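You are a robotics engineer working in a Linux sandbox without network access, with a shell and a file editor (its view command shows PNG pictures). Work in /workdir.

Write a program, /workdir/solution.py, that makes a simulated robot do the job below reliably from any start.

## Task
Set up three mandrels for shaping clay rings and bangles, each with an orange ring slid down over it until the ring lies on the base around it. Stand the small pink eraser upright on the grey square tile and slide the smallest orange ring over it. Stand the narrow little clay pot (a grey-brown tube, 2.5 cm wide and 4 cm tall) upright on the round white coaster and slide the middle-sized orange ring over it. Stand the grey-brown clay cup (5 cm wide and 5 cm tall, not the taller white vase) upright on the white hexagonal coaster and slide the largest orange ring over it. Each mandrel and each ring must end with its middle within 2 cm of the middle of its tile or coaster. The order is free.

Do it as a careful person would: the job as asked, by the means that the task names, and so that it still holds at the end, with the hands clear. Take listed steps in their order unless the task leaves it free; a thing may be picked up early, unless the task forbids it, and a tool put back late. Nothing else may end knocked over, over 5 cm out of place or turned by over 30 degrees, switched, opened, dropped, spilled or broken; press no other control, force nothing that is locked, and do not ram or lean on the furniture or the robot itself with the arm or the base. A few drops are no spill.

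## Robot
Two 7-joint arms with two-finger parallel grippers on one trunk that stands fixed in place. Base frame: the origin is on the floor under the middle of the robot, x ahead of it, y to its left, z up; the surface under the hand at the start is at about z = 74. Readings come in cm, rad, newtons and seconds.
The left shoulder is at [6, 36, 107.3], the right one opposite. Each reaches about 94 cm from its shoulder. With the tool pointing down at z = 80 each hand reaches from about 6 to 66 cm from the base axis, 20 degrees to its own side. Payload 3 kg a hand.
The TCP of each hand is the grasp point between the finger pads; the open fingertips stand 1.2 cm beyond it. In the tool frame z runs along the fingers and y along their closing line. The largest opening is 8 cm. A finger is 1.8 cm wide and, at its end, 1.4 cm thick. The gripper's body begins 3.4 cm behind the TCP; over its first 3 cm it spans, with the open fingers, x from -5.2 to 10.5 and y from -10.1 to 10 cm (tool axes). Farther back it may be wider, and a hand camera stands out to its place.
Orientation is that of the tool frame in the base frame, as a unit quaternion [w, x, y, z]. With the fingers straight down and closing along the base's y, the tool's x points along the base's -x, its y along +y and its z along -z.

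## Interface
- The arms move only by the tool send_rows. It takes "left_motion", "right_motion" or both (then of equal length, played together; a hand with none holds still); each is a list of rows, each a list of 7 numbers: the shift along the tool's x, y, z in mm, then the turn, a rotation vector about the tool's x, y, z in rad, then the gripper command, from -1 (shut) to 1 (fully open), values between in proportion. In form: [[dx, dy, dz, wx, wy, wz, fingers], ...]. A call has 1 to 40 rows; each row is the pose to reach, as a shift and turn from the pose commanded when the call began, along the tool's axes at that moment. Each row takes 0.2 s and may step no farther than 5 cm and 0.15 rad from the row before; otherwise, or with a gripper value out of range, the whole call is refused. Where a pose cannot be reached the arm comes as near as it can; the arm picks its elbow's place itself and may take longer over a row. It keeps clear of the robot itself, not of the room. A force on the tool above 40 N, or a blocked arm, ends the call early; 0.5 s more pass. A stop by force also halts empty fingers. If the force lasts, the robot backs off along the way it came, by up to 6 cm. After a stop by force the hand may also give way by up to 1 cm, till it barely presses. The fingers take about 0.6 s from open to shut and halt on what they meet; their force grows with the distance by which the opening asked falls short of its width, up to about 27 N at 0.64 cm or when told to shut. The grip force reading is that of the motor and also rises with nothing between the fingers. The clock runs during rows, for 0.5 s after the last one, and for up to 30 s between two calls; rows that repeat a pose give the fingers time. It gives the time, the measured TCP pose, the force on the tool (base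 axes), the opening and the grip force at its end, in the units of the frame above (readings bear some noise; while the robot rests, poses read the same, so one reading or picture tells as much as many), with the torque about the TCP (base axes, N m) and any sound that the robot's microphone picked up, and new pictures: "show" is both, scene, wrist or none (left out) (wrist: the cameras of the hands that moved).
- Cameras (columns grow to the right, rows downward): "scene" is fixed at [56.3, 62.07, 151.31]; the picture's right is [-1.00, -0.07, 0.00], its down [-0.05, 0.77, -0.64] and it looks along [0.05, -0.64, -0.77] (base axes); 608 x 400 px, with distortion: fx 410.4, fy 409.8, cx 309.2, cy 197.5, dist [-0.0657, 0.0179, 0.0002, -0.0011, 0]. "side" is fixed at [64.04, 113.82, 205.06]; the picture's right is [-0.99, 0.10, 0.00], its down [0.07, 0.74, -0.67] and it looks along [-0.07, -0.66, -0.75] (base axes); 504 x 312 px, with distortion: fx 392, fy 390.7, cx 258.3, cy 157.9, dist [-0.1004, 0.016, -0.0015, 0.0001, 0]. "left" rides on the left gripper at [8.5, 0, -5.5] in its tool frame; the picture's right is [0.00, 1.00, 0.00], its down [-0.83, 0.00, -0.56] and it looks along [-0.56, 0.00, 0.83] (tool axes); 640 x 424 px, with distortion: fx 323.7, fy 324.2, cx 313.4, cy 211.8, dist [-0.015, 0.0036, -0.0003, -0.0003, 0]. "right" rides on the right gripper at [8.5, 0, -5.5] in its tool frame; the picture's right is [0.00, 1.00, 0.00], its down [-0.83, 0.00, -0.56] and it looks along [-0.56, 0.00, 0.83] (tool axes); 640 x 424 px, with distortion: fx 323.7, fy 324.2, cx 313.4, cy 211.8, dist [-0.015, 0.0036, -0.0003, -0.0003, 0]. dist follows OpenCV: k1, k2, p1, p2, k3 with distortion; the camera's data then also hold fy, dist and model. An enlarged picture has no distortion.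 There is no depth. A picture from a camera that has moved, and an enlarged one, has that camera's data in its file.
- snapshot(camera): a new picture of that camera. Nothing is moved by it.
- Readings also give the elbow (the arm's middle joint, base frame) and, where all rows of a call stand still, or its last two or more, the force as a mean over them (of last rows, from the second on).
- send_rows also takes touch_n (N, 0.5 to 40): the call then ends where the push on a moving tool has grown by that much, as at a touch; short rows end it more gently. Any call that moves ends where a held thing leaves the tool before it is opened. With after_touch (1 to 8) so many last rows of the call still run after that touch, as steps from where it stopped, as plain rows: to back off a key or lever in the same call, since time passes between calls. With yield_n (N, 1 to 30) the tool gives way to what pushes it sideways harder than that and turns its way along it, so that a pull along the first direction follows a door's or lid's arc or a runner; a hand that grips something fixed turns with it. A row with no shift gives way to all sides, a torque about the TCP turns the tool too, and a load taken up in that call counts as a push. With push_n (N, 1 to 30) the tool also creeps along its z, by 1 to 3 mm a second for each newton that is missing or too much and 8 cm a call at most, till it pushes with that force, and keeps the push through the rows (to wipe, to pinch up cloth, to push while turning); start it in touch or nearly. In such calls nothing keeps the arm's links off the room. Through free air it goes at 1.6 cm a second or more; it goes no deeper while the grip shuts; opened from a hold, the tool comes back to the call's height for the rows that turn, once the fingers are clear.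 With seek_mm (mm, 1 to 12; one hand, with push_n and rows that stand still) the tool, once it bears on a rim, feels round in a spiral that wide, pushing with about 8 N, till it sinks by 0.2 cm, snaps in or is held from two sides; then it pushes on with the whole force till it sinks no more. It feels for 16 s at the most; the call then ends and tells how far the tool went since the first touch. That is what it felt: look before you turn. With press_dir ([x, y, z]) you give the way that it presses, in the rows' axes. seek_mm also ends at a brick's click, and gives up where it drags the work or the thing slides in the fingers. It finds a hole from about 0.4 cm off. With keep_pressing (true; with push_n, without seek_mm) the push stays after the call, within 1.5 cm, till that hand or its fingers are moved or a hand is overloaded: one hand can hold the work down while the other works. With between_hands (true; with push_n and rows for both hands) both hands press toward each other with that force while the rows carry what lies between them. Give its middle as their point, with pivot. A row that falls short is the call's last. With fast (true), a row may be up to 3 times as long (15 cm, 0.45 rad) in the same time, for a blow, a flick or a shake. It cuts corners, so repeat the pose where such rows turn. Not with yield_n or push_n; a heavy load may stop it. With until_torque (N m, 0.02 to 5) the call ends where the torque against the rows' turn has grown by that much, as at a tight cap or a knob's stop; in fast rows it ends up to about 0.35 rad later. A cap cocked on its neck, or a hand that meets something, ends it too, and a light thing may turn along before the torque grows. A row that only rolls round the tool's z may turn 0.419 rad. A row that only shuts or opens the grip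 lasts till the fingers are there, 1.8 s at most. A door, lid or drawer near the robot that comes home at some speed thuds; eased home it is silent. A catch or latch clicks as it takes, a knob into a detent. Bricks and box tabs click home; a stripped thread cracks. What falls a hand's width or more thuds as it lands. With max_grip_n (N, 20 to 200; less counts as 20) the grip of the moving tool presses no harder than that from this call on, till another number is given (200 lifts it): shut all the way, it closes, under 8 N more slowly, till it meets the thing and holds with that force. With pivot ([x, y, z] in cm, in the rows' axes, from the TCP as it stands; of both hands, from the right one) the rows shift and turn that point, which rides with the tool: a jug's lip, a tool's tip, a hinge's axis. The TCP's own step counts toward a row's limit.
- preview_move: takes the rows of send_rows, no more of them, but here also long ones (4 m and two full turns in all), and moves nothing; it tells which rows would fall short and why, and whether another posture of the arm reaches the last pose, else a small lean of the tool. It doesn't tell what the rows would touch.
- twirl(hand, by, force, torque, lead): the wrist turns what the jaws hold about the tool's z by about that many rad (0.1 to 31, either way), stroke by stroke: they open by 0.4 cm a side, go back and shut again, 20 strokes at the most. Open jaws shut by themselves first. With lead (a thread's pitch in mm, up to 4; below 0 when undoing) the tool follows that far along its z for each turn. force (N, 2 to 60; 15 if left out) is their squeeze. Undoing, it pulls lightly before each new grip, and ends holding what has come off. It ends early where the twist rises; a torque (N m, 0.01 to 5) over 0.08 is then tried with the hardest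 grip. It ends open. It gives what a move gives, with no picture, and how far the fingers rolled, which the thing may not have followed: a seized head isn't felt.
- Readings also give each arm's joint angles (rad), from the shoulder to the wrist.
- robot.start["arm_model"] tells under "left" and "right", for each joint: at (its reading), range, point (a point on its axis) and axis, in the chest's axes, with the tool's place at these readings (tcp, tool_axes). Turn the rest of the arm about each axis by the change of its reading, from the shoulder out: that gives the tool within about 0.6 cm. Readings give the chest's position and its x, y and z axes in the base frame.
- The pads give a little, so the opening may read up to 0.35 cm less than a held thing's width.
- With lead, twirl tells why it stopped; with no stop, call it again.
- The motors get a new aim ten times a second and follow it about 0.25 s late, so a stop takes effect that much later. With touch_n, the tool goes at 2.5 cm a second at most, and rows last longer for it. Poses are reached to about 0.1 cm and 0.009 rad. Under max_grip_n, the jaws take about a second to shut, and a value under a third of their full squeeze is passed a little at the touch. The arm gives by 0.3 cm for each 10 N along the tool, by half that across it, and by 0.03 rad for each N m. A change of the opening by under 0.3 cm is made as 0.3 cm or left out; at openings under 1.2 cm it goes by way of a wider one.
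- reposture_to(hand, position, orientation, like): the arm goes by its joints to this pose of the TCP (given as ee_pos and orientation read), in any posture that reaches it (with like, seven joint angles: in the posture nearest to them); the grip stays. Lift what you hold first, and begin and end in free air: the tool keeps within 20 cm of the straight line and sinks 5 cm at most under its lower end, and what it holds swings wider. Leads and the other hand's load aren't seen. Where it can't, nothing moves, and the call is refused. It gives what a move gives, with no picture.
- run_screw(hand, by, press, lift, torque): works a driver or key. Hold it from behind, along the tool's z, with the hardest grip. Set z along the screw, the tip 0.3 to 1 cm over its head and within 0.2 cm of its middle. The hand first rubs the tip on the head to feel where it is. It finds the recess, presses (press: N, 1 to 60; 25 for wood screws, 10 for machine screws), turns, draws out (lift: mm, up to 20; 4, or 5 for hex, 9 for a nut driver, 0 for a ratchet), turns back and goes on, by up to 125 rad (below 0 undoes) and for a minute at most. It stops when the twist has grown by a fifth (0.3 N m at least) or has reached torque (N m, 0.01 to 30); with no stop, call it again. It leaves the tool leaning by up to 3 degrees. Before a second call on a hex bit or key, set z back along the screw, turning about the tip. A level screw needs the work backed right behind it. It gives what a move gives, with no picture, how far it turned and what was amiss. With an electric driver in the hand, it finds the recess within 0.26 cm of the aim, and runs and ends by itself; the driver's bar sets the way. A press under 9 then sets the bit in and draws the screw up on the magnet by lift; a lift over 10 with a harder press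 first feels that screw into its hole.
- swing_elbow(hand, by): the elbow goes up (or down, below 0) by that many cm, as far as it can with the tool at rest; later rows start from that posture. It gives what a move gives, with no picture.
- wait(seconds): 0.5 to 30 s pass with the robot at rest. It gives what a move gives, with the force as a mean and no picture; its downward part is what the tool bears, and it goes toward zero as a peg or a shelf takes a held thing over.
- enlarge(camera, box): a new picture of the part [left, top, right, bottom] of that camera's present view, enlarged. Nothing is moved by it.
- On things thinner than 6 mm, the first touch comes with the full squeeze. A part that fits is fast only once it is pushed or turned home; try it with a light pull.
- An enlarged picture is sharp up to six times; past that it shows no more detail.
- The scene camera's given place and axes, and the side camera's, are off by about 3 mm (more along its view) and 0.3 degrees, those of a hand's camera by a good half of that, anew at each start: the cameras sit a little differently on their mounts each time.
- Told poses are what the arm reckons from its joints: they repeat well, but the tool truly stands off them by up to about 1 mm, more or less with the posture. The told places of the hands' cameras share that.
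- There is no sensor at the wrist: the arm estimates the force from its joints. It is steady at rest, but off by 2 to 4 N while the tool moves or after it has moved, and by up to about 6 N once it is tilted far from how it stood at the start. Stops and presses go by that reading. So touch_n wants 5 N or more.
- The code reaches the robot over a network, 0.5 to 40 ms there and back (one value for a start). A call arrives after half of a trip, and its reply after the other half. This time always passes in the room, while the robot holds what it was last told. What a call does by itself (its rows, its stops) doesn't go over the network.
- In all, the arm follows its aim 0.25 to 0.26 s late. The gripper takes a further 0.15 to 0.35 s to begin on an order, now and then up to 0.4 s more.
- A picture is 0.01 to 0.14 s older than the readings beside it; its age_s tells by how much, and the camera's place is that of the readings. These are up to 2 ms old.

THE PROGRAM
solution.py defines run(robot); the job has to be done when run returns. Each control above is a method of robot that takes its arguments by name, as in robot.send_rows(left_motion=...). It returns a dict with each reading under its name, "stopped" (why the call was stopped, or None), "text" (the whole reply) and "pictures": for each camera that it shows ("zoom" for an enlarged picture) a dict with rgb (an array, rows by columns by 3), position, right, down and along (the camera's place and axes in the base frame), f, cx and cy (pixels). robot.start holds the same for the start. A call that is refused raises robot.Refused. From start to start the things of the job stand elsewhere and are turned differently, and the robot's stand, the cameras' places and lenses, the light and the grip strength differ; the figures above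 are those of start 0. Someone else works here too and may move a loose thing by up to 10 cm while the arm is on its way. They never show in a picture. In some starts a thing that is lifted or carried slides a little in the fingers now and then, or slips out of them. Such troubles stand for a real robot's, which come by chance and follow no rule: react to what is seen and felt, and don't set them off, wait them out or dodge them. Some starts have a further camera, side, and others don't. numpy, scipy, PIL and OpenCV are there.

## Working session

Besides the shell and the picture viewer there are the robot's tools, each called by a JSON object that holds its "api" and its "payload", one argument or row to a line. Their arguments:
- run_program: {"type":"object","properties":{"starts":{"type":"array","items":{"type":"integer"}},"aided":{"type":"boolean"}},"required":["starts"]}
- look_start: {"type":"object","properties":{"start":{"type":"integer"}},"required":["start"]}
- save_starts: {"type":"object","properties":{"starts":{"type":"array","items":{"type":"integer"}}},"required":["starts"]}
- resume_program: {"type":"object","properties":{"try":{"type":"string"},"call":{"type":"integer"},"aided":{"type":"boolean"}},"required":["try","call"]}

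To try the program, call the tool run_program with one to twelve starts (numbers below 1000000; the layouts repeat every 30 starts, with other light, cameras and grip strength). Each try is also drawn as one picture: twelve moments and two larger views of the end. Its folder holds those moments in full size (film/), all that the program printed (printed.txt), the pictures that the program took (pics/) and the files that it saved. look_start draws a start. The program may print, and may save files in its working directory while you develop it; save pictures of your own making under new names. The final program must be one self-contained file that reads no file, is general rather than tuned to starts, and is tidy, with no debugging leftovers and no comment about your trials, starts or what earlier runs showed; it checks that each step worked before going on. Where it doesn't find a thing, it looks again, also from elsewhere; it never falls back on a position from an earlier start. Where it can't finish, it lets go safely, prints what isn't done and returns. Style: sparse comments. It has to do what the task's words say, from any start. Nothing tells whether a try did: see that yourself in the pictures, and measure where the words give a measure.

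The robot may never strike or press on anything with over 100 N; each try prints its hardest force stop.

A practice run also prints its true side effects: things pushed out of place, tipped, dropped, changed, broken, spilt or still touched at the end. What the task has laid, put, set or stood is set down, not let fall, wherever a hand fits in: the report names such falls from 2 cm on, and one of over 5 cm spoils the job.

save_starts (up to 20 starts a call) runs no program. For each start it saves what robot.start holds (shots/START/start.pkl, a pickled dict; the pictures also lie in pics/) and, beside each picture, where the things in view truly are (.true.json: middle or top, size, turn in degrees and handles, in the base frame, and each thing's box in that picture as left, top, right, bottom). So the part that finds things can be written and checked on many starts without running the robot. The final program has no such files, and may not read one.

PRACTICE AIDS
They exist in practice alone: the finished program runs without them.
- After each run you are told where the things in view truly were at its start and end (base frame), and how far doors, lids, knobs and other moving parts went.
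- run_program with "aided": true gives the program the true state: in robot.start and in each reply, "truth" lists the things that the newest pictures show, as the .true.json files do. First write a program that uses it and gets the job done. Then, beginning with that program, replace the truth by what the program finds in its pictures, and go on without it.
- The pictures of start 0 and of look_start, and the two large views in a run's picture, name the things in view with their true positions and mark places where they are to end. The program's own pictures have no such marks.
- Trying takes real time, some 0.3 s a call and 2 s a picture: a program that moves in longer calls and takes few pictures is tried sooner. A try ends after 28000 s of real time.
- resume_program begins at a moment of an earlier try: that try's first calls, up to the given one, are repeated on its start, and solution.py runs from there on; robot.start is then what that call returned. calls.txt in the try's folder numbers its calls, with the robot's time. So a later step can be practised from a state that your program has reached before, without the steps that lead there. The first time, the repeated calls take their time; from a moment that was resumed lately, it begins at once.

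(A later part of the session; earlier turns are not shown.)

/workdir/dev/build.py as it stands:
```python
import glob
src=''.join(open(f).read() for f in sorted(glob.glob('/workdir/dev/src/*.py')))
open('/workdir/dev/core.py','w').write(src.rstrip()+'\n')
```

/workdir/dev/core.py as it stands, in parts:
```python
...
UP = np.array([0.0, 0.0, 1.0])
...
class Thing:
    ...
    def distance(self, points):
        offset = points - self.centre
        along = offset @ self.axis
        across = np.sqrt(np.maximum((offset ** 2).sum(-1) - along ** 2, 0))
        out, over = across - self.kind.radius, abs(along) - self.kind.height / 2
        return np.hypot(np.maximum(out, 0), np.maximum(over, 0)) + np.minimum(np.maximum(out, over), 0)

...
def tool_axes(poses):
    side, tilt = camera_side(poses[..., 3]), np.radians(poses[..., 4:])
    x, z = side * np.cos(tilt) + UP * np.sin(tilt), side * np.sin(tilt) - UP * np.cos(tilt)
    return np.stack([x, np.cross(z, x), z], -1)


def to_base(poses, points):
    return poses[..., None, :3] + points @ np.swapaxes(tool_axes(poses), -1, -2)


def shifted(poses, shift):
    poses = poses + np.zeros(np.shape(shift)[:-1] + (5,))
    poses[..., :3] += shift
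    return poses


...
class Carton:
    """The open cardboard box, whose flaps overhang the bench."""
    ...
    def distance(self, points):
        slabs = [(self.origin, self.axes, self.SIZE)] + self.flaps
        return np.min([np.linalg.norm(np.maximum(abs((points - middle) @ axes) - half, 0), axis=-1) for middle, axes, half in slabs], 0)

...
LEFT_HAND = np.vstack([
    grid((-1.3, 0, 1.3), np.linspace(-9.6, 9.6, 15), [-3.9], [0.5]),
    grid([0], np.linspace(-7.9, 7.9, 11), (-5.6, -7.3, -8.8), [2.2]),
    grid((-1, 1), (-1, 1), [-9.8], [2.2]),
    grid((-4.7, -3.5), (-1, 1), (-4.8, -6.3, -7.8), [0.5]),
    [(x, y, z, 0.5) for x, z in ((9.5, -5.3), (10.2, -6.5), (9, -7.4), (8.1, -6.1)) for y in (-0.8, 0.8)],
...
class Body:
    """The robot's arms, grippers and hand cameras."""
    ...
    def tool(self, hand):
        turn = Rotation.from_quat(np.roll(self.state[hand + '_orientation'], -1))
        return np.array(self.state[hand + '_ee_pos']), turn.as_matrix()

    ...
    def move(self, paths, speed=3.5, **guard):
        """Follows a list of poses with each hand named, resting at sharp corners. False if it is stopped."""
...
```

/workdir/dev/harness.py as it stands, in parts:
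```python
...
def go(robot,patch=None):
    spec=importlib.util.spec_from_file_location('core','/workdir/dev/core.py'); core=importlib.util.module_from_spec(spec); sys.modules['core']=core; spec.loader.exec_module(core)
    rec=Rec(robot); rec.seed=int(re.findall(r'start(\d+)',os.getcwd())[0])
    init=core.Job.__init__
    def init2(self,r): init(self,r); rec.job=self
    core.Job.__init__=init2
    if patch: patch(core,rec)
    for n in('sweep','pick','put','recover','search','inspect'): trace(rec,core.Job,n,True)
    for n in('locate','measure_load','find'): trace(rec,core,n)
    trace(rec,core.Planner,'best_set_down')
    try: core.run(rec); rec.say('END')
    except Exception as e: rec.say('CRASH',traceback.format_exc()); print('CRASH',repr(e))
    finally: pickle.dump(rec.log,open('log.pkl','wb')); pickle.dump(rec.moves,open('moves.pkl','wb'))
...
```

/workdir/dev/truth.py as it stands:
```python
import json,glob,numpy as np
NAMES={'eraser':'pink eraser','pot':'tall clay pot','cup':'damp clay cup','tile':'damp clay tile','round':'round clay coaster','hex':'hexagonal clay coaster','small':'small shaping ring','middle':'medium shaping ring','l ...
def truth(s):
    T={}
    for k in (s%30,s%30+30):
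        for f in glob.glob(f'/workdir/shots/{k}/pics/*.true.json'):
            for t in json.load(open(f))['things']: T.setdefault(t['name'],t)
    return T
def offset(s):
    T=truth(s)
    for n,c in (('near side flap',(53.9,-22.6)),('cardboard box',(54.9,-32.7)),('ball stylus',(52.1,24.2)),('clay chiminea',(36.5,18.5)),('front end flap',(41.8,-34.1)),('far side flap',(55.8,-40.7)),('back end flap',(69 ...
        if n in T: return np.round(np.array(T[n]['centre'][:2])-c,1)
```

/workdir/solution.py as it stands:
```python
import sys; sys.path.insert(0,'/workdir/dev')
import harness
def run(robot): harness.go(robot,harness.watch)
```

{"api": "run_program", "payload": {
  "starts": [67,68,71,85],
  "aided": true
}}

```text
start 67: the program ran to its end; ended at 80 s after 64 calls; force stops 0; side effects: pink cap is still touched; picture: runs/011_start67/film.png
truly, at the start (base frame, cm): pink eraser middle [53.5, -33.5, 75.2], turned -33.0 degrees; damp clay tile middle [67.1, -10.3, 74.3], turned -109.0 degrees; small shaping ring middle [81.6, -8.0, 75.0], turned 130.0 degrees; tall clay pot middle [55.8, 14.6, 76.1], turned 96.0 degrees; round clay coaster middle [68.0, 5.5, 74.3], turned -90.0 degrees; medium shaping ring middle [82.4, 16.5, 75.0], turned 87.0 degrees; damp clay cup middle [42.2, -5.6, 76.5], turned -6.0 degrees; hexagonal clay coaster middle [81.4, 0.8, 74.3], turned 173.0 degrees; large shaping ring middle [81.6, 29.6, 75.0], turned -137.0 degrees; front end flap middle [56.8, -29.1, 89.2], turned to 22.0 degrees (shut -90.0, open 22.0); round sponge middle [47.1, -14.7, 76.6]; near side flap middle [68.9, -17.6, 87.1], turned to 78.0 degrees (shut -90.0, open 78.0); yellow slip cup middle [53.5, -17.1, 75.6], turned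 -90.0 degrees; green clay shaper middle [51.1, -10.9, 74.5], turned -4.0 degrees; clay chiminea middle [51.5, 23.5, 79.2], turned -106.0 degrees; ball stylus middle [67.1, 29.2, 74.5], turned -61.0 degrees
truly, at the end (base frame, cm): pink eraser middle [70.7, -7.3, 86.7], turned 124.0 degrees; damp clay tile middle [67.1, -10.3, 74.3], turned -109.0 degrees; small shaping ring middle [81.6, -8.0, 75.0], turned 130.0 degrees; tall clay pot middle [55.8, 14.6, 76.1], turned 96.0 degrees; round clay coaster middle [68.0, 5.5, 74.3], turned -90.0 degrees; medium shaping ring middle [82.4, 16.5, 75.0], turned 87.0 degrees; damp clay cup middle [42.2, -5.6, 76.5], turned -6.0 degrees; hexagonal clay coaster middle [81.4, 0.8, 74.3], turned 173.0 degrees; large shaping ring middle [81.6, 29.6, 75.0], turned -137.0 degrees; near side flap middle [68.9, -17.6, 87.1], turned to 78.0 degrees (shut -90.0, open 78.0); clay crumb middle [66.6, -4.7, 74.3], turned -50.0 degrees; clay crumb middle [66.7, -3.8, 74.2], turned -90.0 degrees; steel pottery rib middle [57.5, 1.1, 74.1], turned -90.0 degrees; cardboard box middle [69.9, -27.7, 80.2], turned -84.0 degrees; clay pack middle [71.1, -27.5, 77.4], turned -83.0 degrees; clay coil middle [55.8, 4.0, 74.5], turned -132.0 degrees
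truly, parts that move: front end flap turns from -90 (shut) to 22 (open) degrees: 22 at the start, 22 to 22 on the way, 22 at the end; near side flap turns from -90 (shut) to 78 (open) degrees: 78 at the start, 78 to 78 on the way, 78 at the end; far side flap turns from -90 (shut) to 26 (open) degrees: 26 at the start, 26 to 26 on the way, 26 at the end; back end flap turns from -90 (shut) to 48 (open) degrees: 48 at the start, 48 to 48 on the way, 48 at the end
CRASH Refused('row 1 steps farther than a row can; nothing moved')

start 68: the program ran to its end; ended at 248 s after 186 calls; force stops 0; side effects: none; picture: runs/011_start68/film.png
truly, at the start (base frame, cm): pink eraser middle [53.8, -9.3, 75.2], turned 77.0 degrees; damp clay tile middle [61.2, -2.4, 74.3], turned 4.0 degrees; small shaping ring middle [64.6, 17.9, 75.0], turned -116.0 degrees; tall clay pot middle [38.9, 20.4, 76.1], turned 71.0 degrees; round clay coaster middle [53.0, 10.5, 74.3], turned -90.0 degrees; medium shaping ring middle [66.0, 28.0, 75.0], turned -90.0 degrees; damp clay cup middle [31.0, -1.0, 76.6], turned -90.0 degrees; hexagonal clay coaster middle [63.0, 10.0, 74.3], turned -90.0 degrees; large shaping ring middle [64.0, 37.0, 75.0], turned -90.0 degrees; near side flap middle [53.9, -12.6, 87.1], turned to 78.0 degrees (shut -90.0, open 78.0); front end flap middle [41.8, -24.1, 89.2], turned to 22.0 degrees (shut -90.0, open 22.0); clay crumb middle [51.6, 0.3, 74.3], turned -50.0 degrees; clay crumb middle [51.7, 1.2, 74.2], turned -90.0 degrees; far side flap middle [55.8, -30.7, 89.4], turned to 26.0 degrees (shut -90.0, open 26.0); yellow slip cup middle [38.5, -12.1, 75.6], turned -90.0 degrees; back end flap middle [69.2, -21.1, 88.3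], turned to 48.0 degrees (shut -90.0, open 48.0)
truly, at the end (base frame, cm): pink eraser middle [61.2, -2.4, 75.9], turned 84.0 degrees; damp clay tile middle [61.2, -2.4, 74.3], turned 4.0 degrees; small shaping ring middle [61.2, -2.4, 75.7], turned 125.0 degrees; tall clay pot middle [53.0, 10.5, 76.7], turned -59.0 degrees; round clay coaster middle [53.0, 10.5, 74.3], turned -90.0 degrees; medium shaping ring middle [53.0, 10.4, 75.7], turned 130.0 degrees; damp clay cup middle [62.9, 10.0, 77.2], turned -30.0 degrees; hexagonal clay coaster middle [63.0, 10.0, 74.3], turned -90.0 degrees; large shaping ring middle [62.8, 10.0, 75.7], turned -80.0 degrees; clay roller middle [35.5, 73.0, 76.5], turned -90.0 degrees; lump of soft clay middle [27.0, 73.4, 76.6]; canvas board middle [29.5, 73.0, 74.6], turned -90.0 degrees; art brush middle [64.0, 75.6, 86.6], turned -72.0 degrees; care card middle [46.5, 64.0, 74.0], its own corners [[39.9, 60.6, 74.0], [52.6, 59.8, 74.0], [53.1, 67.3, 74.0], [40.4, 68.2, 74.0]], 100% lying open; pink sponge middle [45.0, 53.5, 75.6]; art brush middle [65.0, 76.3, 86.6], turned -40.0 degrees
truly, parts that move: near side flap turns from -90 (shut) to 78 (open) degrees: 78 at the start, 76.3 to 88 on the way, 76.3 at the end; front end flap turns from -90 (shut) to 22 (open) degrees: 22 at the start, 22 to 22 on the way, 22 at the end; far side flap turns from -90 (shut) to 26 (open) degrees: 26 at the start, 26 to 26 on the way, 26 at the end; back end flap turns from -90 (shut) to 48 (open) degrees: 48 at the start, 48 to 48 on the way, 48 at the end; ink pad lid turns from 0 (shut) to 180 (open) degrees: 180 at the start, 180 to 180 on the way, 180 at the end

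start 71: the program ran to its end; ended at 260 s after 201 calls; force stops 0; side effects: none; picture: runs/011_start71/film.png
truly, at the start (base frame, cm): pink eraser middle [59.2, -19.8, 75.2], turned 146.0 degrees; damp clay tile middle [67.1, -15.7, 74.3], turned -3.0 degrees; small shaping ring middle [65.1, 7.1, 75.0], turned 163.0 degrees; tall clay pot middle [41.1, 7.0, 76.1], turned 137.0 degrees; round clay coaster middle [54.4, 0.7, 74.3], turned -3.0 degrees; medium shaping ring middle [63.8, 18.9, 75.0], turned -79.0 degrees; damp clay cup middle [31.0, -11.0, 76.6], turned -90.0 degrees; hexagonal clay coaster middle [63.0, 0.0, 74.3], turned -90.0 degrees; large shaping ring middle [64.0, 27.0, 75.0], turned -90.0 degrees; near side flap middle [53.9, -22.6, 87.1], turned to 78.0 degrees (shut -90.0, open 78.0); front end flap middle [41.8, -34.1, 89.2], turned to 22.0 degrees (shut -90.0, open 22.0); far side flap middle [55.8, -40.7, 89.4], turned to 26.0 degrees (shut -90.0, open 26.0); back end flap middle [69.2, -31.0, 88.3], turned to 48.0 degrees (shut -90.0, open 48.0); cardboard box middle [54.9, -32.7, 80.2], turned -84.0 degrees; packing paper middle [63.7, -34.2, 81.2], its own corners [[63.0, -28.4, 74.4], [61.1, -37.9, 74.4], [61.1, -38.0, 85.9], [63.5, -28.2, 86.8]], 11% lying open; clay pack middle [56.1, -32.5, 77.4], turned -83.0 degrees
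truly, at the end (base frame, cm): pink eraser middle [65.9, -15.6, 75.9], turned 176.0 degrees; damp clay tile middle [67.1, -15.7, 74.3], turned -3.0 degrees; small shaping ring middle [66.0, -15.7, 75.7], turned 74.0 degrees; tall clay pot middle [54.4, 0.7, 76.7], turned 116.0 degrees; round clay coaster middle [54.4, 0.7, 74.3], turned -3.0 degrees; medium shaping ring middle [54.5, 0.6, 75.7], turned 11.0 degrees; damp clay cup middle [62.9, 0.0, 77.2], turned -80.0 degrees; hexagonal clay coaster middle [63.0, 0.0, 74.3], turned -90.0 degrees; large shaping ring middle [62.9, 0.0, 75.7], turned -70.0 degrees; clay roller middle [35.5, 63.0, 76.5], turned -90.0 degrees; lump of soft clay middle [27.0, 63.5, 76.6]; art brush middle [64.0, 65.7, 86.6], turned -72.0 degrees; canvas board middle [29.5, 63.0, 74.6], turned -90.0 degrees; art brush middle [65.0, 66.3, 86.6], turned -40.0 degrees; water bowl middle [47.5, 73.5, 76.8], turned -90.0 degrees; art brush middle [64.8, 69.0, 86.4], turned 5.0 degrees
truly, parts that move: near side flap turns from -90 (shut) to 78 (open) degrees: 78 at the start, 75.8 to 78 on the way, 75.8 at the end; front end flap turns from -90 (shut) to 22 (open) degrees: 22 at the start, 22 to 22 on the way, 22 at the end; far side flap turns from -90 (shut) to 26 (open) degrees: 26 at the start, 26 to 26 on the way, 26 at the end; back end flap turns from -90 (shut) to 48 (open) degrees: 48 at the start, 48 to 48 on the way, 48 at the end; ink pad lid turns from 0 (shut) to 180 (open) degrees: 180 at the start, 180 to 180 on the way, 180 at the end

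start 85: the program ran to its end; ended at 261 s after 202 calls; force stops 0; side effects: none; picture: runs/011_start85/film.png
truly, at the start (base frame, cm): pink eraser middle [72.7, -10.7, 75.2], turned -17.0 degrees; damp clay tile middle [63.9, -13.3, 74.3], turned -42.0 degrees; small shaping ring middle [68.9, -4.5, 75.0], turned -24.0 degrees; tall clay pot middle [45.3, 14.6, 76.1], turned 6.0 degrees; round clay coaster middle [58.0, 5.5, 74.3], turned -90.0 degrees; medium shaping ring middle [71.8, 21.6, 75.0], turned 14.0 degrees; damp clay cup middle [35.5, -25.4, 76.5], turned -55.0 degrees; hexagonal clay coaster middle [67.1, 4.8, 74.3], turned -3.0 degrees; large shaping ring middle [69.0, 32.0, 75.0], turned -90.0 degrees; far side flap middle [60.8, -35.7, 89.4], turned to 26.0 degrees (shut -90.0, open 26.0); back end flap middle [74.2, -26.1, 88.3], turned to 48.0 degrees (shut -90.0, open 48.0); near side flap middle [58.9, -17.6, 87.1], turned to 78.0 degrees (shut -90.0, open 78.0); front end flap middle [46.8, -29.1, 89.2], turned to 22.0 degrees (shut -90.0, open 22.0); packing paper middle [68.7, -29.2, 81.2], its own corners [[68.0, -23.4, 74.4], [66.1, -32.9, 74.4], [66.1, -33.0, 85.9], [68.5, -23.2, 86.8]], 11% lying open; cardboard box middle [59.9, -27.7, 80.2], turned -84.0 degrees; ball stylus middle [57.1, 29.2, 74.5], turned -61.0 degrees
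truly, at the end (base frame, cm): pink eraser middle [64.0, -12.1, 75.9], turned -58.0 degrees; damp clay tile middle [63.9, -13.3, 74.3], turned -42.0 degrees; small shaping ring middle [64.0, -12.2, 75.7], turned -84.0 degrees; tall clay pot middle [58.0, 5.4, 76.7], turned -13.0 degrees; round clay coaster middle [58.0, 5.5, 74.3], turned -90.0 degrees; medium shaping ring middle [58.1, 5.4, 75.7], turned -17.0 degrees; damp clay cup middle [67.0, 4.9, 77.2], turned 65.0 degrees; hexagonal clay coaster middle [67.1, 4.8, 74.3], turned -3.0 degrees; large shaping ring middle [67.1, 5.0, 75.7], turned -90.0 degrees; lump of soft clay middle [32.0, 68.4, 76.6]; clay roller middle [40.5, 68.0, 76.5], turned -90.0 degrees; canvas board middle [34.5, 68.0, 74.6], turned -90.0 degrees; wooden modelling spatula middle [51.5, 68.3, 74.2], turned 0.0 degrees; water bowl middle [52.5, 78.5, 76.8], turned -90.0 degrees; care card middle [51.5, 59.0, 74.0], its own corners [[44.9, 55.6, 74.0], [57.6, 54.8, 74.0], [58.1, 62.3, 74.0], [45.4, 63.2, 74.0]], 100% lying open; art brush middle [69.0, 70.6, 86.6], turned -72.0 degrees
truly, parts that move: far side flap turns from -90 (shut) to 26 (open) degrees: 26 at the start, 26 to 26 on the way, 26 at the end; back end flap turns from -90 (shut) to 48 (open) degrees: 48 at the start, 48 to 48 on the way, 48 at the end; near side flap turns from -90 (shut) to 78 (open) degrees: 78 at the start, 75.9 to 78 on the way, 75.9 at the end; front end flap turns from -90 (shut) to 22 (open) degrees: 22 at the start, 22 to 22 on the way, 22 at the end; ink pad lid turns from 0 (shut) to 180 (open) degrees: 180 at the start, 180 to 180 on the way, 180 at the end
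```

```bash
cd /workdir && grep -h PREVIEW runs/011_start67/log.txt | cut -c1-700; for s in 67 68 71 85; do echo == $s; grep -E "> |FLAP|glide|best_set" runs/011_start$s/log.txt | grep -v -E "locate|measure_load" | cut -c1-200 | head -20; done
```

```text
[0 0s] PREVIEW {'stopped': None, 'text': 'left hand would fall short: row 2 (row 2: joint 2 at its end (1 is at the shoulder); short by 26.8 cm and 0.0 rad; no clear posture reaches the last pose from here)', 'left hand would fall short': 'row 2 (row 2: joint 2 at its end (1 is at the shoulder); short by 26.8 cm and 0.0 rad; no clear posture reaches the last pose from here)', 'pictures': {}}
[0 0s] PREVIEW {'stopped': None, 'text': 'every row is in reach', 'every row is in reach': '', 'pictures': {}}
== 67
[0 0s] > sweep 85.10
[31 30s] > pick eraser right [53.4, -33.67, 75.84, 60.0, -34.0] aside 3 cost 8.2
[37 55s]    glide right -> None
[48 65s] > put goal(tile,None,[0.0, 0.0])
[48 65s]    best_set_down right -> right [67.26, -10.26, 76.62, 220.0, -26.29] aside 5 cost 294.8
    self.glide(hand, goal)
  File "/workdir/dev/core.py", line 746, in glide
== 68
[0 0s] > sweep 69.70
[31 30s] > pick eraser left [53.77, -9.13, 75.85, -80.0, -30.0] aside 3 cost 4.1
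[38 59s]    glide left -> None
[43 65s] FLAP near side flap 78.0 80.3 pick ('left', [53.9, -8.96, 76.72], [0.574, 0.761, 0.234, 1.888, 1.159, 0.19, -1.808])
[44 66s] FLAP near side flap 80.3 87.9 pick ('left', [53.89, -9.03, 75.85], [0.599, 0.778, 0.211, 1.876, 1.134, 0.192, -1.761])
[47 67s] FLAP near side flap 87.9 88.0 pick ('left', [53.85, -9.05, 75.84], [0.604, 0.778, 0.204, 1.876, 1.126, 0.194, -1.751])
[48 68s] FLAP near side flap 88.0 76.3 pick ('left', [53.48, -8.81, 77.16], [0.62, 0.737, 0.192, 1.913, 1.108, 0.188, -1.733])
[49 69s] > put goal(tile,None,[0.0, 0.0])
[49 69s]    best_set_down left -> left [61.14, -2.3, 76.51, -70.0, -25.84] aside 0 cost 1.6
[53 74s]    glide left -> None
[65 84s] > pick small left [64.56, 17.86, 75.85, 40.0, -9.0] aside 0 cost 0.9
[71 92s]    glide left -> None
[77 98s] > put goal(tile,eraser,[0.0, 0.0])
[77 98s]    best_set_down left -> left [61.18, -2.35, 76.56, -80.0, -9.05] aside 0 cost 0.5
[84 107s]    glide left -> None
[97 118s] > pick pot left [38.9, 20.35, 77.25, 90.0, -9.0] aside 0 cost 1.6
[103 128s]    glide left -> None
[109 135s] > put goal(round,None,[0.0, 0.0])
[109 135s]    best_set_down left -> left [53.01, 10.59, 77.96, -40.0, -9.08] aside 0 cost 0.1
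[110 140s]    glide left -> None
== 71
[0 0s] > sweep 70.30
[31 30s] > pick eraser left [59.17, -19.61, 75.84, -80.0, -34.0] aside 5 cost 7.5
[37 60s]    glide left -> None
[42 66s] FLAP near side flap 78.0 75.8 pick ('left', [59.12, -19.47, 76.99], [0.813, 0.984, 0.003, 1.457, 1.047, 0.361, -1.518])
[50 73s] > put goal(tile,None,[-1.2, -0.0])
[50 73s]    best_set_down left -> left [65.78, -15.58, 76.53, -50.0, -33.8] aside 5 cost 4.8
[52 76s]    glide left -> None
[67 89s] > pick small right [64.93, 7.0, 75.79, 210.0, 34.0] aside 0 cost 3.1
[69 98s]    glide left -> None
[81 111s]    glide right -> None
[87 118s] > put goal(tile,eraser,[0.0, 0.0])
[87 118s]    best_set_down right -> right [65.76, -15.47, 76.54, 120.0, 34.28] aside 3 cost 6.3
[93 125s]    glide right -> None
[108 138s] > pick pot right [41.1, 7.0, 77.25, 60.0, 0.0] aside 0 cost 0.1
[112 144s]    glide right -> None
[118 151s] > put goal(round,None,[0.0, 0.0])
[118 151s]    best_set_down right -> right [54.39, 0.72, 77.98, 40.0, -0.45] aside 0 cost 0.0
[119 154s]    glide right -> None
[128 162s] > pick middle left [63.8, 18.9, 75.85, -130.0, 0.0] aside 0 cost 0.7
[135 172s]    glide right -> None
== 85
[0 0s] > sweep 75.10
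[31 30s] > pick eraser left [72.55, -10.57, 75.84, -40.0, -34.0] aside 5 cost 10.9
[37 60s]    glide left -> None
[42 66s] FLAP near side flap 78.0 76.2 pick ('left', [72.58, -10.59, 76.84], [0.85, 1.152, -0.257, 1.272, 0.937, 0.211, -0.757])
[47 71s] FLAP near side flap 76.2 75.9 pick ('left', [71.98, -10.17, 77.13], [0.857, 1.122, -0.255, 1.318, 0.935, 0.199, -0.754])
[49 73s] > put goal(tile,None,[0.0, 1.2])
[49 73s]    best_set_down left -> left [63.87, -11.93, 76.57, -80.0, -34.18] aside 3 cost 3.0
[54 79s]    glide left -> None
[67 90s] > pick small left [68.72, -4.43, 75.79, -20.0, -34.0] aside 3 cost 7.0
[71 96s]    glide left -> None
[82 107s] > put goal(tile,eraser,[0.0, 0.0])
[82 107s]    best_set_down left -> left [63.96, -11.9, 76.52, -80.0, -34.28] aside 3 cost 4.4
[86 111s]    glide left -> None
[101 125s] > pick pot left [45.3, 14.6, 77.25, -20.0, 0.0] aside 0 cost 0.3
[105 130s]    glide left -> None
[111 137s] > put goal(round,None,[0.0, 0.0])
[111 137s]    best_set_down left -> left [58.03, 5.54, 77.88, -40.0, -0.3] aside 0 cost 0.0
[112 140s]    glide left -> None
[121 148s] > pick middle left [71.8, 21.6, 75.85, -10.0, 0.0] aside 0 cost 0.3
[122 151s]    glide left -> None
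```

```bash
cd /workdir && cat dev/probe_hand.py dev/t_hand.py; ls runs/008*; python3 - <<'E'
import sys; sys.path.insert(0,'dev')
from off import *
for s,p in((68,[53.9,-8.96,76.72,-80,-30]),(68,[53.89,-9.03,75.85,-80,-30]),(68,[53.48,-8.81,77.16,-80,-30]),(71,[59.12,-19.47,76.99,-80,-34]),(85,[72.58,-10.59,76.84,-40,-34])):
    C=Carton(*(np.array([54.9,-32.7])+offset(s)),np.radians(6.1)); m,a,h=C.flaps[0]; p=np.array(p)
    E=np.array([m+a@(h*[1,t,0]) for t in np.linspace(-1,1,7)]); print(s,((E-p[:3])@tool_axes(p)).round(1).tolist(), (C.distance(to_base(p,LEFT_HAND[:,:3]))-LEFT_HAND[:,3]).min().round(2))
E
```

```text
import sys; sys.path.insert(0,'/workdir/dev')
from base import *
def run(robot):
    b=Bot(robot)
    try:
      for h,o,sg in(('left','right',1),('right','left',-1)):
        b.move({h:([45,25*sg,104],ori(0)),o:([45,-25*sg,108],ori(0))})
        b.move({o:([45,-18*sg,110],ori(90*sg,-45))})
        for yaw in(0,-90,-179):
            b.move({h:([45,8*sg,98],ori(yaw*sg))}); b.snap(o,h); b.zoom(o,[170,40,470,330],h)
        b.move({h:([45,25*sg,104],ori(-90*sg))})
    finally: b.save()
from off import *
L=pickle.load(open('runs/008_start1/log.pkl','rb')); ims=[]
for l in L:
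    if not l['cam'].endswith('z'): continue
    h=l['tag']; st=l['st']; R=quat(st[h+'_orientation']); p=np.array(st[h+'_ee_pos']); v=View(l['pic'])
    e=(v.eye-p)@R; ax=1 if abs(e[0])>abs(e[1]) else 0
    U,Z=np.meshgrid(np.arange(-13,13,.04),np.arange(-22,3,.04)); P=np.zeros(U.shape+(3,)); P[...,ax]=U;P[...,2]=Z
    m=v.project(p+P@R.T).astype(np.float32); im=cv2.remap(v.rgb,m[...,0],m[...,1],cv2.INTER_CUBIC)[...,::-1]
    im=np.clip((im/255)**.7*255,0,255).astype(np.uint8).copy()
    S=np.vstack([fingers(8),BODY]); k=e[1-ax]/(e[1-ax]-S[:,1-ax]); Q=e+(S[:,:3]-e)*k[:,None]
    M=np.zeros(im.shape[:2],np.uint8)
    for q,r in zip(Q,S[:,3]*k): cv2.circle(M,(int((q[ax]+13)*25),int((q[2]+22)*25)),int(r*25),1,-1)
    M=cv2.morphologyEx(M,cv2.MORPH_CLOSE,np.ones((15,15)))
    cv2.drawContours(im,cv2.findContours(M,0,1)[0],-1,(0,0,255),1)
    for u in range(-12,13,2):
        for z in range(-20,3,2): cv2.circle(im,((u+13)*25,(z+22)*25),2 if u%10==0 and z%10==0 else 1,(0,255,0),-1)
    cv2.putText(im,f'{h} axis {"xy"[ax]} eye {np.round(e)} q7 {st[h+"_joint angles"][6]}',(5,20),0,.55,(0,255,255),2); ims.append(im)
cv2.imwrite('dev/m1.png',np.vstack([np.hstack(ims[:3]),np.hstack(ims[3:])]))
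calls.txt
film
film.png
log.pkl
log.txt
pics
printed.txt
solution.py
68 [[-5.3, -12.4, -9.8], [-5.5, -8.4, -9.6], [-5.7, -4.5, -9.5], [-6.0, -0.5, -9.4], [-6.2, 3.5, -9.2], [-6.4, 7.4, -9.1], [-6.7, 11.4, -9.0]] 1.34
68 [[-5.6, -12.4, -10.6], [-5.9, -8.4, -10.4], [-6.1, -4.5, -10.3], [-6.3, -0.5, -10.1], [-6.6, 3.5, -10.0], [-6.8, 7.5, -9.9], [-7.0, 11.4, -9.7]] 2.18
68 [[-5.2, -12.0, -9.3], [-5.5, -8.1, -9.1], [-5.7, -4.1, -9.0], [-5.9, -0.1, -8.9], [-6.2, 3.9, -8.7], [-6.4, 7.8, -8.6], [-6.6, 11.8, -8.5]] 0.96
71 [[-4.6, -17.5, -9.9], [-4.8, -13.5, -9.8], [-5.1, -9.5, -9.6], [-5.3, -5.6, -9.5], [-5.5, -1.6, -9.3], [-5.7, 2.4, -9.2], [-6.0, 6.4, -9.0]] 1.0
85 [[7.6, -20.7, -18.3], [5.3, -17.8, -16.8], [3.0, -14.9, -15.3], [0.7, -12.1, -13.7], [-1.6, -9.2, -12.2], [-3.9, -6.3, -10.6], [-6.1, -3.5, -9.1]] 1.13
```

```bash
cd /workdir && sed -i "s/v=View(l\['pic'\])/v=View(l['pic'],l['pic']['position'])/; s/np.vstack(\[fingers(8),BODY\])/np.vstack([fingers(8),HAND_SHAPE[h]])/" dev/t_hand.py && PYTHONPATH=dev python3 dev/t_hand.py && python3 -c "
import cv2; im=cv2.imread('dev/m1.png'); print(im.shape); cv2.imwrite('dev/m1.png',im[:625])"
```

```text
Traceback (most recent call last):
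  File "/workdir/dev/t_hand.py", line 1, in <module>
    from off import *
  File "/workdir/dev/off.py", line 3, in <module>
    from core import *
  File "/workdir/dev/core.py", line 9, in <module>
    import cv2
ModuleNotFoundError: No module named 'cv2'
```

View /workdir/dev/m1.png

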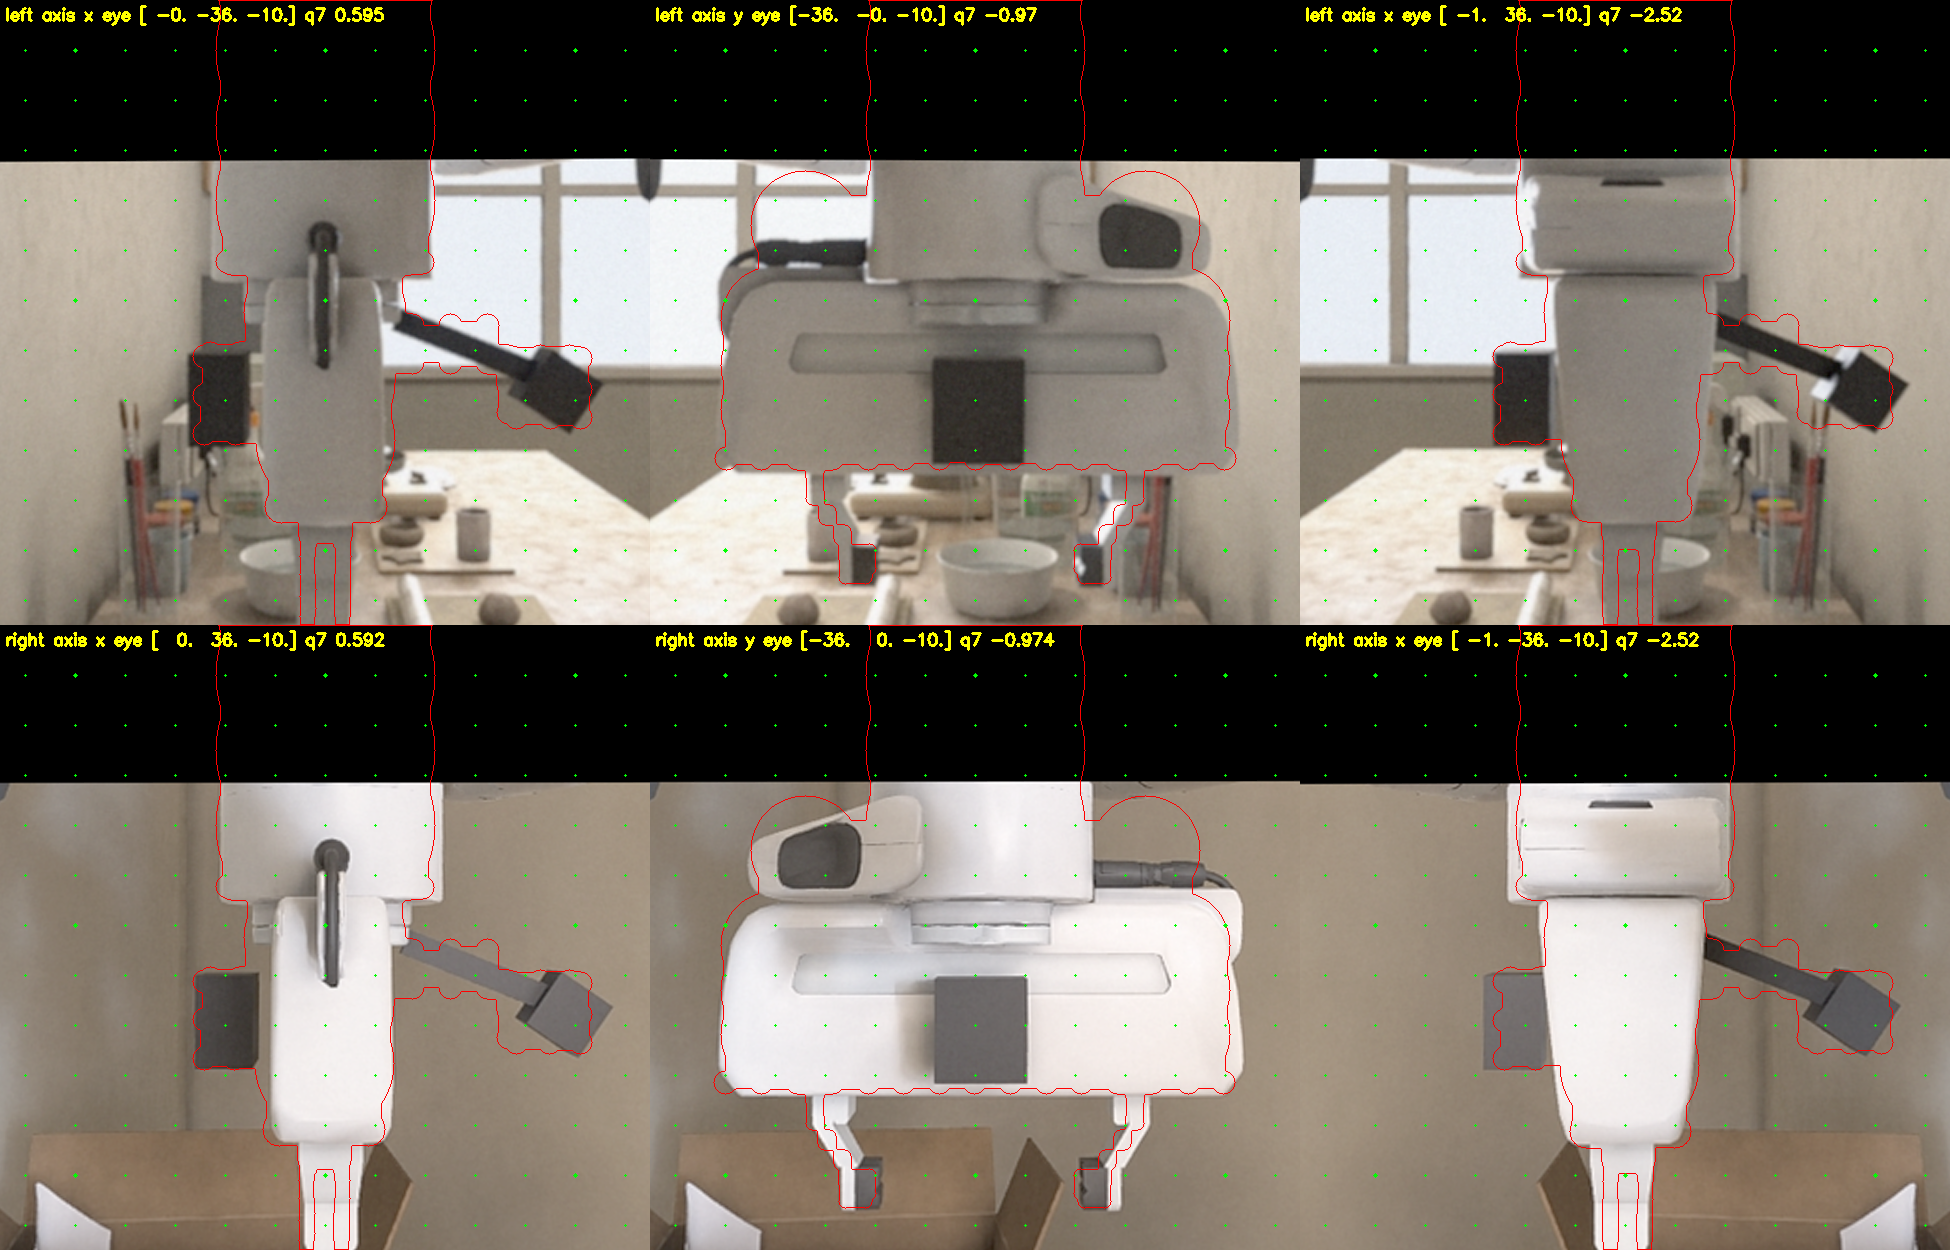

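```bash
cd /workdir && cat > dev/probe_flap.py <<'E'
import sys,os,re; sys.path.insert(0,'/workdir/dev')
from core import *
from truth import offset
def run(robot):
    seed=int(re.findall(r'start(\d+)',os.getcwd())[0]); f=open('log.txt','w')
    b=Body(robot); h='left'
    def flap():
        T=robot.snapshot(camera='scene')['truth']
        return [t for t in T if t['name']=='near side flap'][0]
    b.move({'right':[[36,-66,110,0,0]]})
    F=flap(); piv=np.array(F['pivot']); a=np.array([.994,.106,0]); n=np.array([-.106,.994,0])
    def edge(F,s):
        t=np.radians(F['now']); return np.array(F['pivot'])+a*s+6.75*(n*np.sin(t)+UP*np.cos(t))
    yaw,tilt,s={6:(-83.9,0,-3),36:(-83.9,-30,-3),66:(-83.9,0,-15),96:(96.1,0,-3)}[seed]
    b.asked[h]=2
    b.move({h:[[*(edge(F,s)+n*16+UP*10),yaw,tilt]]})
    for z in ((-4,-6,-8.5,-9.3,-10.2,-11.3) if seed!=96 else (-4,-6)):
        if seed==66 and z>-8: continue
        F=flap(); E=edge(F,s); R=tool_axes(np.array([0,0,0,yaw,tilt])); sg=-1 if seed==96 else 1
        x0=-7.5 if sg>0 else 13
        P=lambda x:np.r_[E-R@[x0,0,z]+(n*(x0-x)*sg),yaw,tilt]
        b.move({h:[shifted(P(x0),n*3),P(x0)]},1.5); F=flap(); f0=np.array(b.state[h+'_force']); out=[]
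        for d in np.arange(.3,5,.3):
            b.move({h:[shifted(P(x0),-n*d)]},.5); G=flap(); df=np.array(b.state[h+'_force'])-f0
            o,A=b.tool(h); t=(E-o)@A
            if G['now']!=F['now'] or G['pivot']!=F['pivot'] or abs(df[1])>5:
                print(seed,'z',z,'contact at',t.round(2),F['now'],G['now'],G['pivot'],df.round(1),file=f,flush=True); break
        else: print(seed,'z',z,'none',t.round(2),file=f,flush=True)
        b.move({h:[shifted(P(x0),n*3)]},1.5)
E
cp solution.py dev/wrapper.py; cp dev/probe_flap.py solution.py
```

```text
(no output)
```

{"api": "run_program", "payload": {
  "starts": [6,36,66],
  "aided": true
}}

```text
start 6: the program crashed; ended at 4 s after 2 calls; force stops 0; side effects: none; picture: runs/012_start6/film.png
truly, at the start (base frame, cm): pink eraser middle [52.0, -2.5, 75.2], turned -22.0 degrees; damp clay tile middle [70.0, -0.8, 74.3], turned -5.0 degrees; small shaping ring middle [76.7, 20.8, 75.0], turned 56.0 degrees; tall clay pot middle [51.3, 18.8, 76.1], turned 94.0 degrees; round clay coaster middle [63.0, 10.5, 74.3], turned -90.0 degrees; medium shaping ring middle [74.1, 29.2, 75.0], turned 162.0 degrees; damp clay cup middle [41.0, -1.0, 76.6], turned -90.0 degrees; hexagonal clay coaster middle [77.0, 10.5, 74.3], turned 0.0 degrees; large shaping ring middle [74.0, 37.0, 75.0], turned -90.0 degrees; clay chiminea middle [46.5, 28.5, 79.2], turned -106.0 degrees; sanding sponge middle [39.3, 37.3, 75.3]; near side flap middle [63.9, -12.6, 87.1], turned to 78.0 degrees (shut -90.0, open 78.0); front end flap middle [51.8, -24.1, 89.2], turned to 22.0 degrees (shut -90.0, open 22.0); paper towel middle [45.6, 24.6, 74.0], its own corners [[38.3, 32.5, 74.0], [39.1, 14.2, 74.0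], [54.6, 15.4, 74.0], [51.0, 36.6, 74.0]], 100% lying open; clay pinch bowl middle [41.7, 21.2, 75.1], turned -90.0 degrees; clay stopper middle [41.1, 17.3, 74.8], turned -90.0 degrees
truly, at the end (base frame, cm): pink eraser middle [52.0, -2.5, 75.2], turned -22.0 degrees; damp clay tile middle [70.0, -0.8, 74.3], turned -5.0 degrees; small shaping ring middle [76.7, 20.8, 75.0], turned 56.0 degrees; tall clay pot middle [51.3, 18.8, 76.1], turned 94.0 degrees; round clay coaster middle [63.0, 10.5, 74.3], turned -90.0 degrees; medium shaping ring middle [74.1, 29.2, 75.0], turned 162.0 degrees; damp clay cup middle [41.0, -1.0, 76.6], turned -90.0 degrees; hexagonal clay coaster middle [77.0, 10.5, 74.3], turned 0.0 degrees; large shaping ring middle [74.0, 37.0, 75.0], turned -90.0 degrees; clay chiminea middle [46.5, 28.5, 79.2], turned -106.0 degrees; sanding sponge middle [39.3, 37.3, 75.3]; paper towel middle [45.6, 24.6, 74.0], its own corners [[38.3, 32.5, 74.0], [39.1, 14.2, 74.0], [54.6, 15.4, 74.0], [51.0, 36.6, 74.0]], 100% lying open; clay pinch bowl middle [41.7, 21.2, 75.1], turned -90.0 degrees; clay stopper middle [41.1, 17.3, 74.8], turned -90.0 degrees; paper towel middle [46.2, 18.6, 74.1], its own corners [[37.9, 32.0, 74.0], [40.2, 1.2, 74.0], [58.1, 9.3, 74.0], [54.2, 33.1, 74.1]], 100% lying open; steel modelling tool middle [55.6, 23.1, 74.3], turned 91.0 degrees
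truly, parts that move: near side flap turns from -90 (shut) to 78 (open) degrees: 78 at the start, 78 to 78 on the way, 78 at the end; front end flap turns from -90 (shut) to 22 (open) degrees: 22 at the start, 22 to 22 on the way, 22 at the end
Traceback (most recent call last):
  File "solution.py", line 11, in run
    F=flap(); piv=np.array(F['pivot']); a=np.array([.994,.106,0]); n=np.array([-.106,.994,0])
  File "solution.py", line 9, in flap
    return [t for t in T if t['name']=='near side flap'][0]
           ~~~~~~~~~~~~~~~~~~~~~~~~~~~~~~~~~~~~~~~~~~~~~^^^
IndexError: list index out of range

start 36: the program crashed; ended at 4 s after 2 calls; force stops 0; side effects: none; picture: runs/012_start36/film.png
truly, at the start (base frame, cm): pink eraser middle [52.0, -2.5, 75.2], turned -22.0 degrees; damp clay tile middle [70.0, -0.8, 74.3], turned -5.0 degrees; small shaping ring middle [76.7, 20.8, 75.0], turned 56.0 degrees; tall clay pot middle [51.3, 18.8, 76.1], turned 94.0 degrees; round clay coaster middle [63.0, 10.5, 74.3], turned -90.0 degrees; medium shaping ring middle [74.1, 29.2, 75.0], turned 162.0 degrees; damp clay cup middle [41.0, -1.0, 76.6], turned -90.0 degrees; hexagonal clay coaster middle [77.0, 10.5, 74.3], turned 0.0 degrees; large shaping ring middle [74.0, 37.0, 75.0], turned -90.0 degrees; near side flap middle [63.9, -12.6, 87.1], turned to 78.0 degrees (shut -90.0, open 78.0); front end flap middle [51.8, -24.1, 89.2], turned to 22.0 degrees (shut -90.0, open 22.0); far side flap middle [65.8, -30.7, 89.4], turned to 26.0 degrees (shut -90.0, open 26.0); back end flap middle [79.2, -21.1, 88.3], turned to 48.0 degrees (shut -90.0, open 48.0); clay chiminea middle [46.5, 28.5, 79.2], turned -106.0 degrees; cardboard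 box middle [64.9, -22.7, 80.2], turned -84.0 degrees; clay pack middle [57.8, -23.5, 77.4], turned -85.0 degrees
truly, at the end (base frame, cm): pink eraser middle [52.0, -2.5, 75.2], turned -22.0 degrees; damp clay tile middle [70.0, -0.8, 74.3], turned -5.0 degrees; small shaping ring middle [76.7, 20.8, 75.0], turned 56.0 degrees; tall clay pot middle [51.3, 18.8, 76.1], turned 94.0 degrees; round clay coaster middle [63.0, 10.5, 74.3], turned -90.0 degrees; medium shaping ring middle [74.1, 29.2, 75.0], turned 162.0 degrees; damp clay cup middle [41.0, -1.0, 76.6], turned -90.0 degrees; hexagonal clay coaster middle [77.0, 10.5, 74.3], turned 0.0 degrees; large shaping ring middle [74.0, 37.0, 75.0], turned -90.0 degrees; clay chiminea middle [46.5, 28.5, 79.2], turned -106.0 degrees; paper towel middle [45.6, 24.6, 74.0], its own corners [[38.3, 32.5, 74.0], [39.1, 14.2, 74.0], [54.6, 15.4, 74.0], [51.0, 36.6, 74.0]], 100% lying open; clay pinch bowl middle [41.7, 21.2, 75.1], turned -90.0 degrees; steel modelling tool middle [55.6, 23.1, 74.3], turned 91.0 degrees; paper towel middle [46.2, 18.6, 74.1], its own corners [[37.9, 32.0, 74.0], [40.2, 1.2, 74.0], [58.1, 9.3, 74.0], [54.2, 33.1, 74.1]], 100% lying open; clay stopper middle [41.1, 17.3, 74.8], turned -90.0 degrees; sanding sponge middle [39.3, 37.2, 75.3]
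truly, parts that move: near side flap turns from -90 (shut) to 78 (open) degrees: 78 at the start, 78 to 78 on the way, 78 at the end; front end flap turns from -90 (shut) to 22 (open) degrees: 22 at the start, 22 to 22 on the way, 22 at the end; far side flap turns from -90 (shut) to 26 (open) degrees: 26 at the start, 26 to 26 on the way, 26 at the end; back end flap turns from -90 (shut) to 48 (open) degrees: 48 at the start, 48 to 48 on the way, 48 at the end
Traceback (most recent call last):
  File "solution.py", line 11, in run
    F=flap(); piv=np.array(F['pivot']); a=np.array([.994,.106,0]); n=np.array([-.106,.994,0])
  File "solution.py", line 9, in flap
    return [t for t in T if t['name']=='near side flap'][0]
           ~~~~~~~~~~~~~~~~~~~~~~~~~~~~~~~~~~~~~~~~~~~~~^^^
IndexError: list index out of range

start 66: the program crashed; ended at 4 s after 2 calls; force stops 0; side effects: none; picture: runs/012_start66/film.png
truly, at the start (base frame, cm): pink eraser middle [52.0, -2.5, 75.2], turned -22.0 degrees; damp clay tile middle [70.0, -0.8, 74.3], turned -5.0 degrees; small shaping ring middle [76.7, 20.8, 75.0], turned 56.0 degrees; tall clay pot middle [51.3, 18.8, 76.1], turned 94.0 degrees; round clay coaster middle [63.0, 10.5, 74.3], turned -90.0 degrees; medium shaping ring middle [74.1, 29.2, 75.0], turned 162.0 degrees; damp clay cup middle [41.0, -1.0, 76.6], turned -90.0 degrees; hexagonal clay coaster middle [77.0, 10.5, 74.3], turned 0.0 degrees; large shaping ring middle [74.0, 37.0, 75.0], turned -90.0 degrees; front end flap middle [51.8, -24.1, 89.2], turned to 22.0 degrees (shut -90.0, open 22.0); near side flap middle [63.9, -12.6, 87.1], turned to 78.0 degrees (shut -90.0, open 78.0); clay chiminea middle [46.5, 28.5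, 79.2], turned -106.0 degrees; round sponge middle [42.1, -9.7, 76.6]; yellow slip cup middle [48.5, -12.1, 75.6], turned -90.0 degrees; green clay shaper middle [46.1, -5.8, 74.5], turned -4.0 degrees; steel modelling tool middle [55.6, 23.1, 74.3], turned 91.0 degrees
truly, at the end (base frame, cm): pink eraser middle [52.0, -2.5, 75.2], turned -22.0 degrees; damp clay tile middle [70.0, -0.8, 74.3], turned -5.0 degrees; small shaping ring middle [76.7, 20.8, 75.0], turned 56.0 degrees; tall clay pot middle [51.3, 18.8, 76.1], turned 94.0 degrees; round clay coaster middle [63.0, 10.5, 74.3], turned -90.0 degrees; medium shaping ring middle [74.1, 29.2, 75.0], turned 162.0 degrees; damp clay cup middle [41.0, -1.0, 76.6], turned -90.0 degrees; hexagonal clay coaster middle [77.0, 10.5, 74.3], turned 0.0 degrees; large shaping ring middle [74.0, 37.0, 75.0], turned -90.0 degrees; clay chiminea middle [46.5, 28.5, 79.2], turned -106.0 degrees; steel modelling tool middle [55.6, 23.1, 74.3], turned 91.0 degrees; paper towel middle [45.6, 24.6, 74.0], its own corners [[38.3, 32.5, 74.0], [39.1, 14.2, 74.0], [54.6, 15.4, 74.0], [51.0, 36.6, 74.0]], 100% lying open; sanding sponge middle [39.3, 37.3, 75.3]; ball stylus middle [62.1, 34.2, 74.5], turned -61.0 degrees; clay pinch bowl middle [41.7, 21.2, 75.1], turned -90.0 degrees; sandpaper middle [62.8, 26.9, 74.5], its own corners [[57.7, 32.5, 74.8], [59.0, 17.2, 74.0], [70.7, 22.8, 74.2], [65.3, 36.6, 75.5]], 100% lying open
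truly, parts that move: front end flap turns from -90 (shut) to 22 (open) degrees: 22 at the start, 22 to 22 on the way, 22 at the end; near side flap turns from -90 (shut) to 78 (open) degrees: 78 at the start, 78 to 78 on the way, 78 at the end
Traceback (most recent call last):
  File "solution.py", line 11, in run
    F=flap(); piv=np.array(F['pivot']); a=np.array([.994,.106,0]); n=np.array([-.106,.994,0])
  File "solution.py", line 9, in flap
    return [t for t in T if t['name']=='near side flap'][0]
           ~~~~~~~~~~~~~~~~~~~~~~~~~~~~~~~~~~~~~~~~~~~~~^^^
IndexError: list index out of range
```

```bash
cd /workdir && python3 - <<'E'
f='dev/probe_flap.py'; s=open(f).read()
s=s.replace("""        return [t for t in T if t['name']=='near side flap'][0]""","""        T=[t for t in T if t['name']=='near side flap']
        if T: last[0]=T[0]
        else: print('unseen',file=f)
        return last[0]""").replace("    def flap():","    last=[dict(now=78.0,pivot=list(np.array([54.1,-26.0,86.4])+np.r_[offset(seed),0]))]\n    def flap():")
s=s.replace("{6:(-83.9,0,-3),36:(-83.9,-30,-3),66:(-83.9,0,-15),96:(96.1,0,-3)}","{8:(-83.9,0,-3),68:(-83.9,-30,-3),38:(-83.9,0,-15)}")
s=s.replace("((-4,-6,-8.5,-9.3,-10.2,-11.3) if seed!=96 else (-4,-6))","(-4,-6,-8.5,-9.3,-10.2)").replace("seed==66","seed==38")
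open(f,'w').write(s)
E
cp dev/probe_flap.py solution.py
```

```text
(no output)
```

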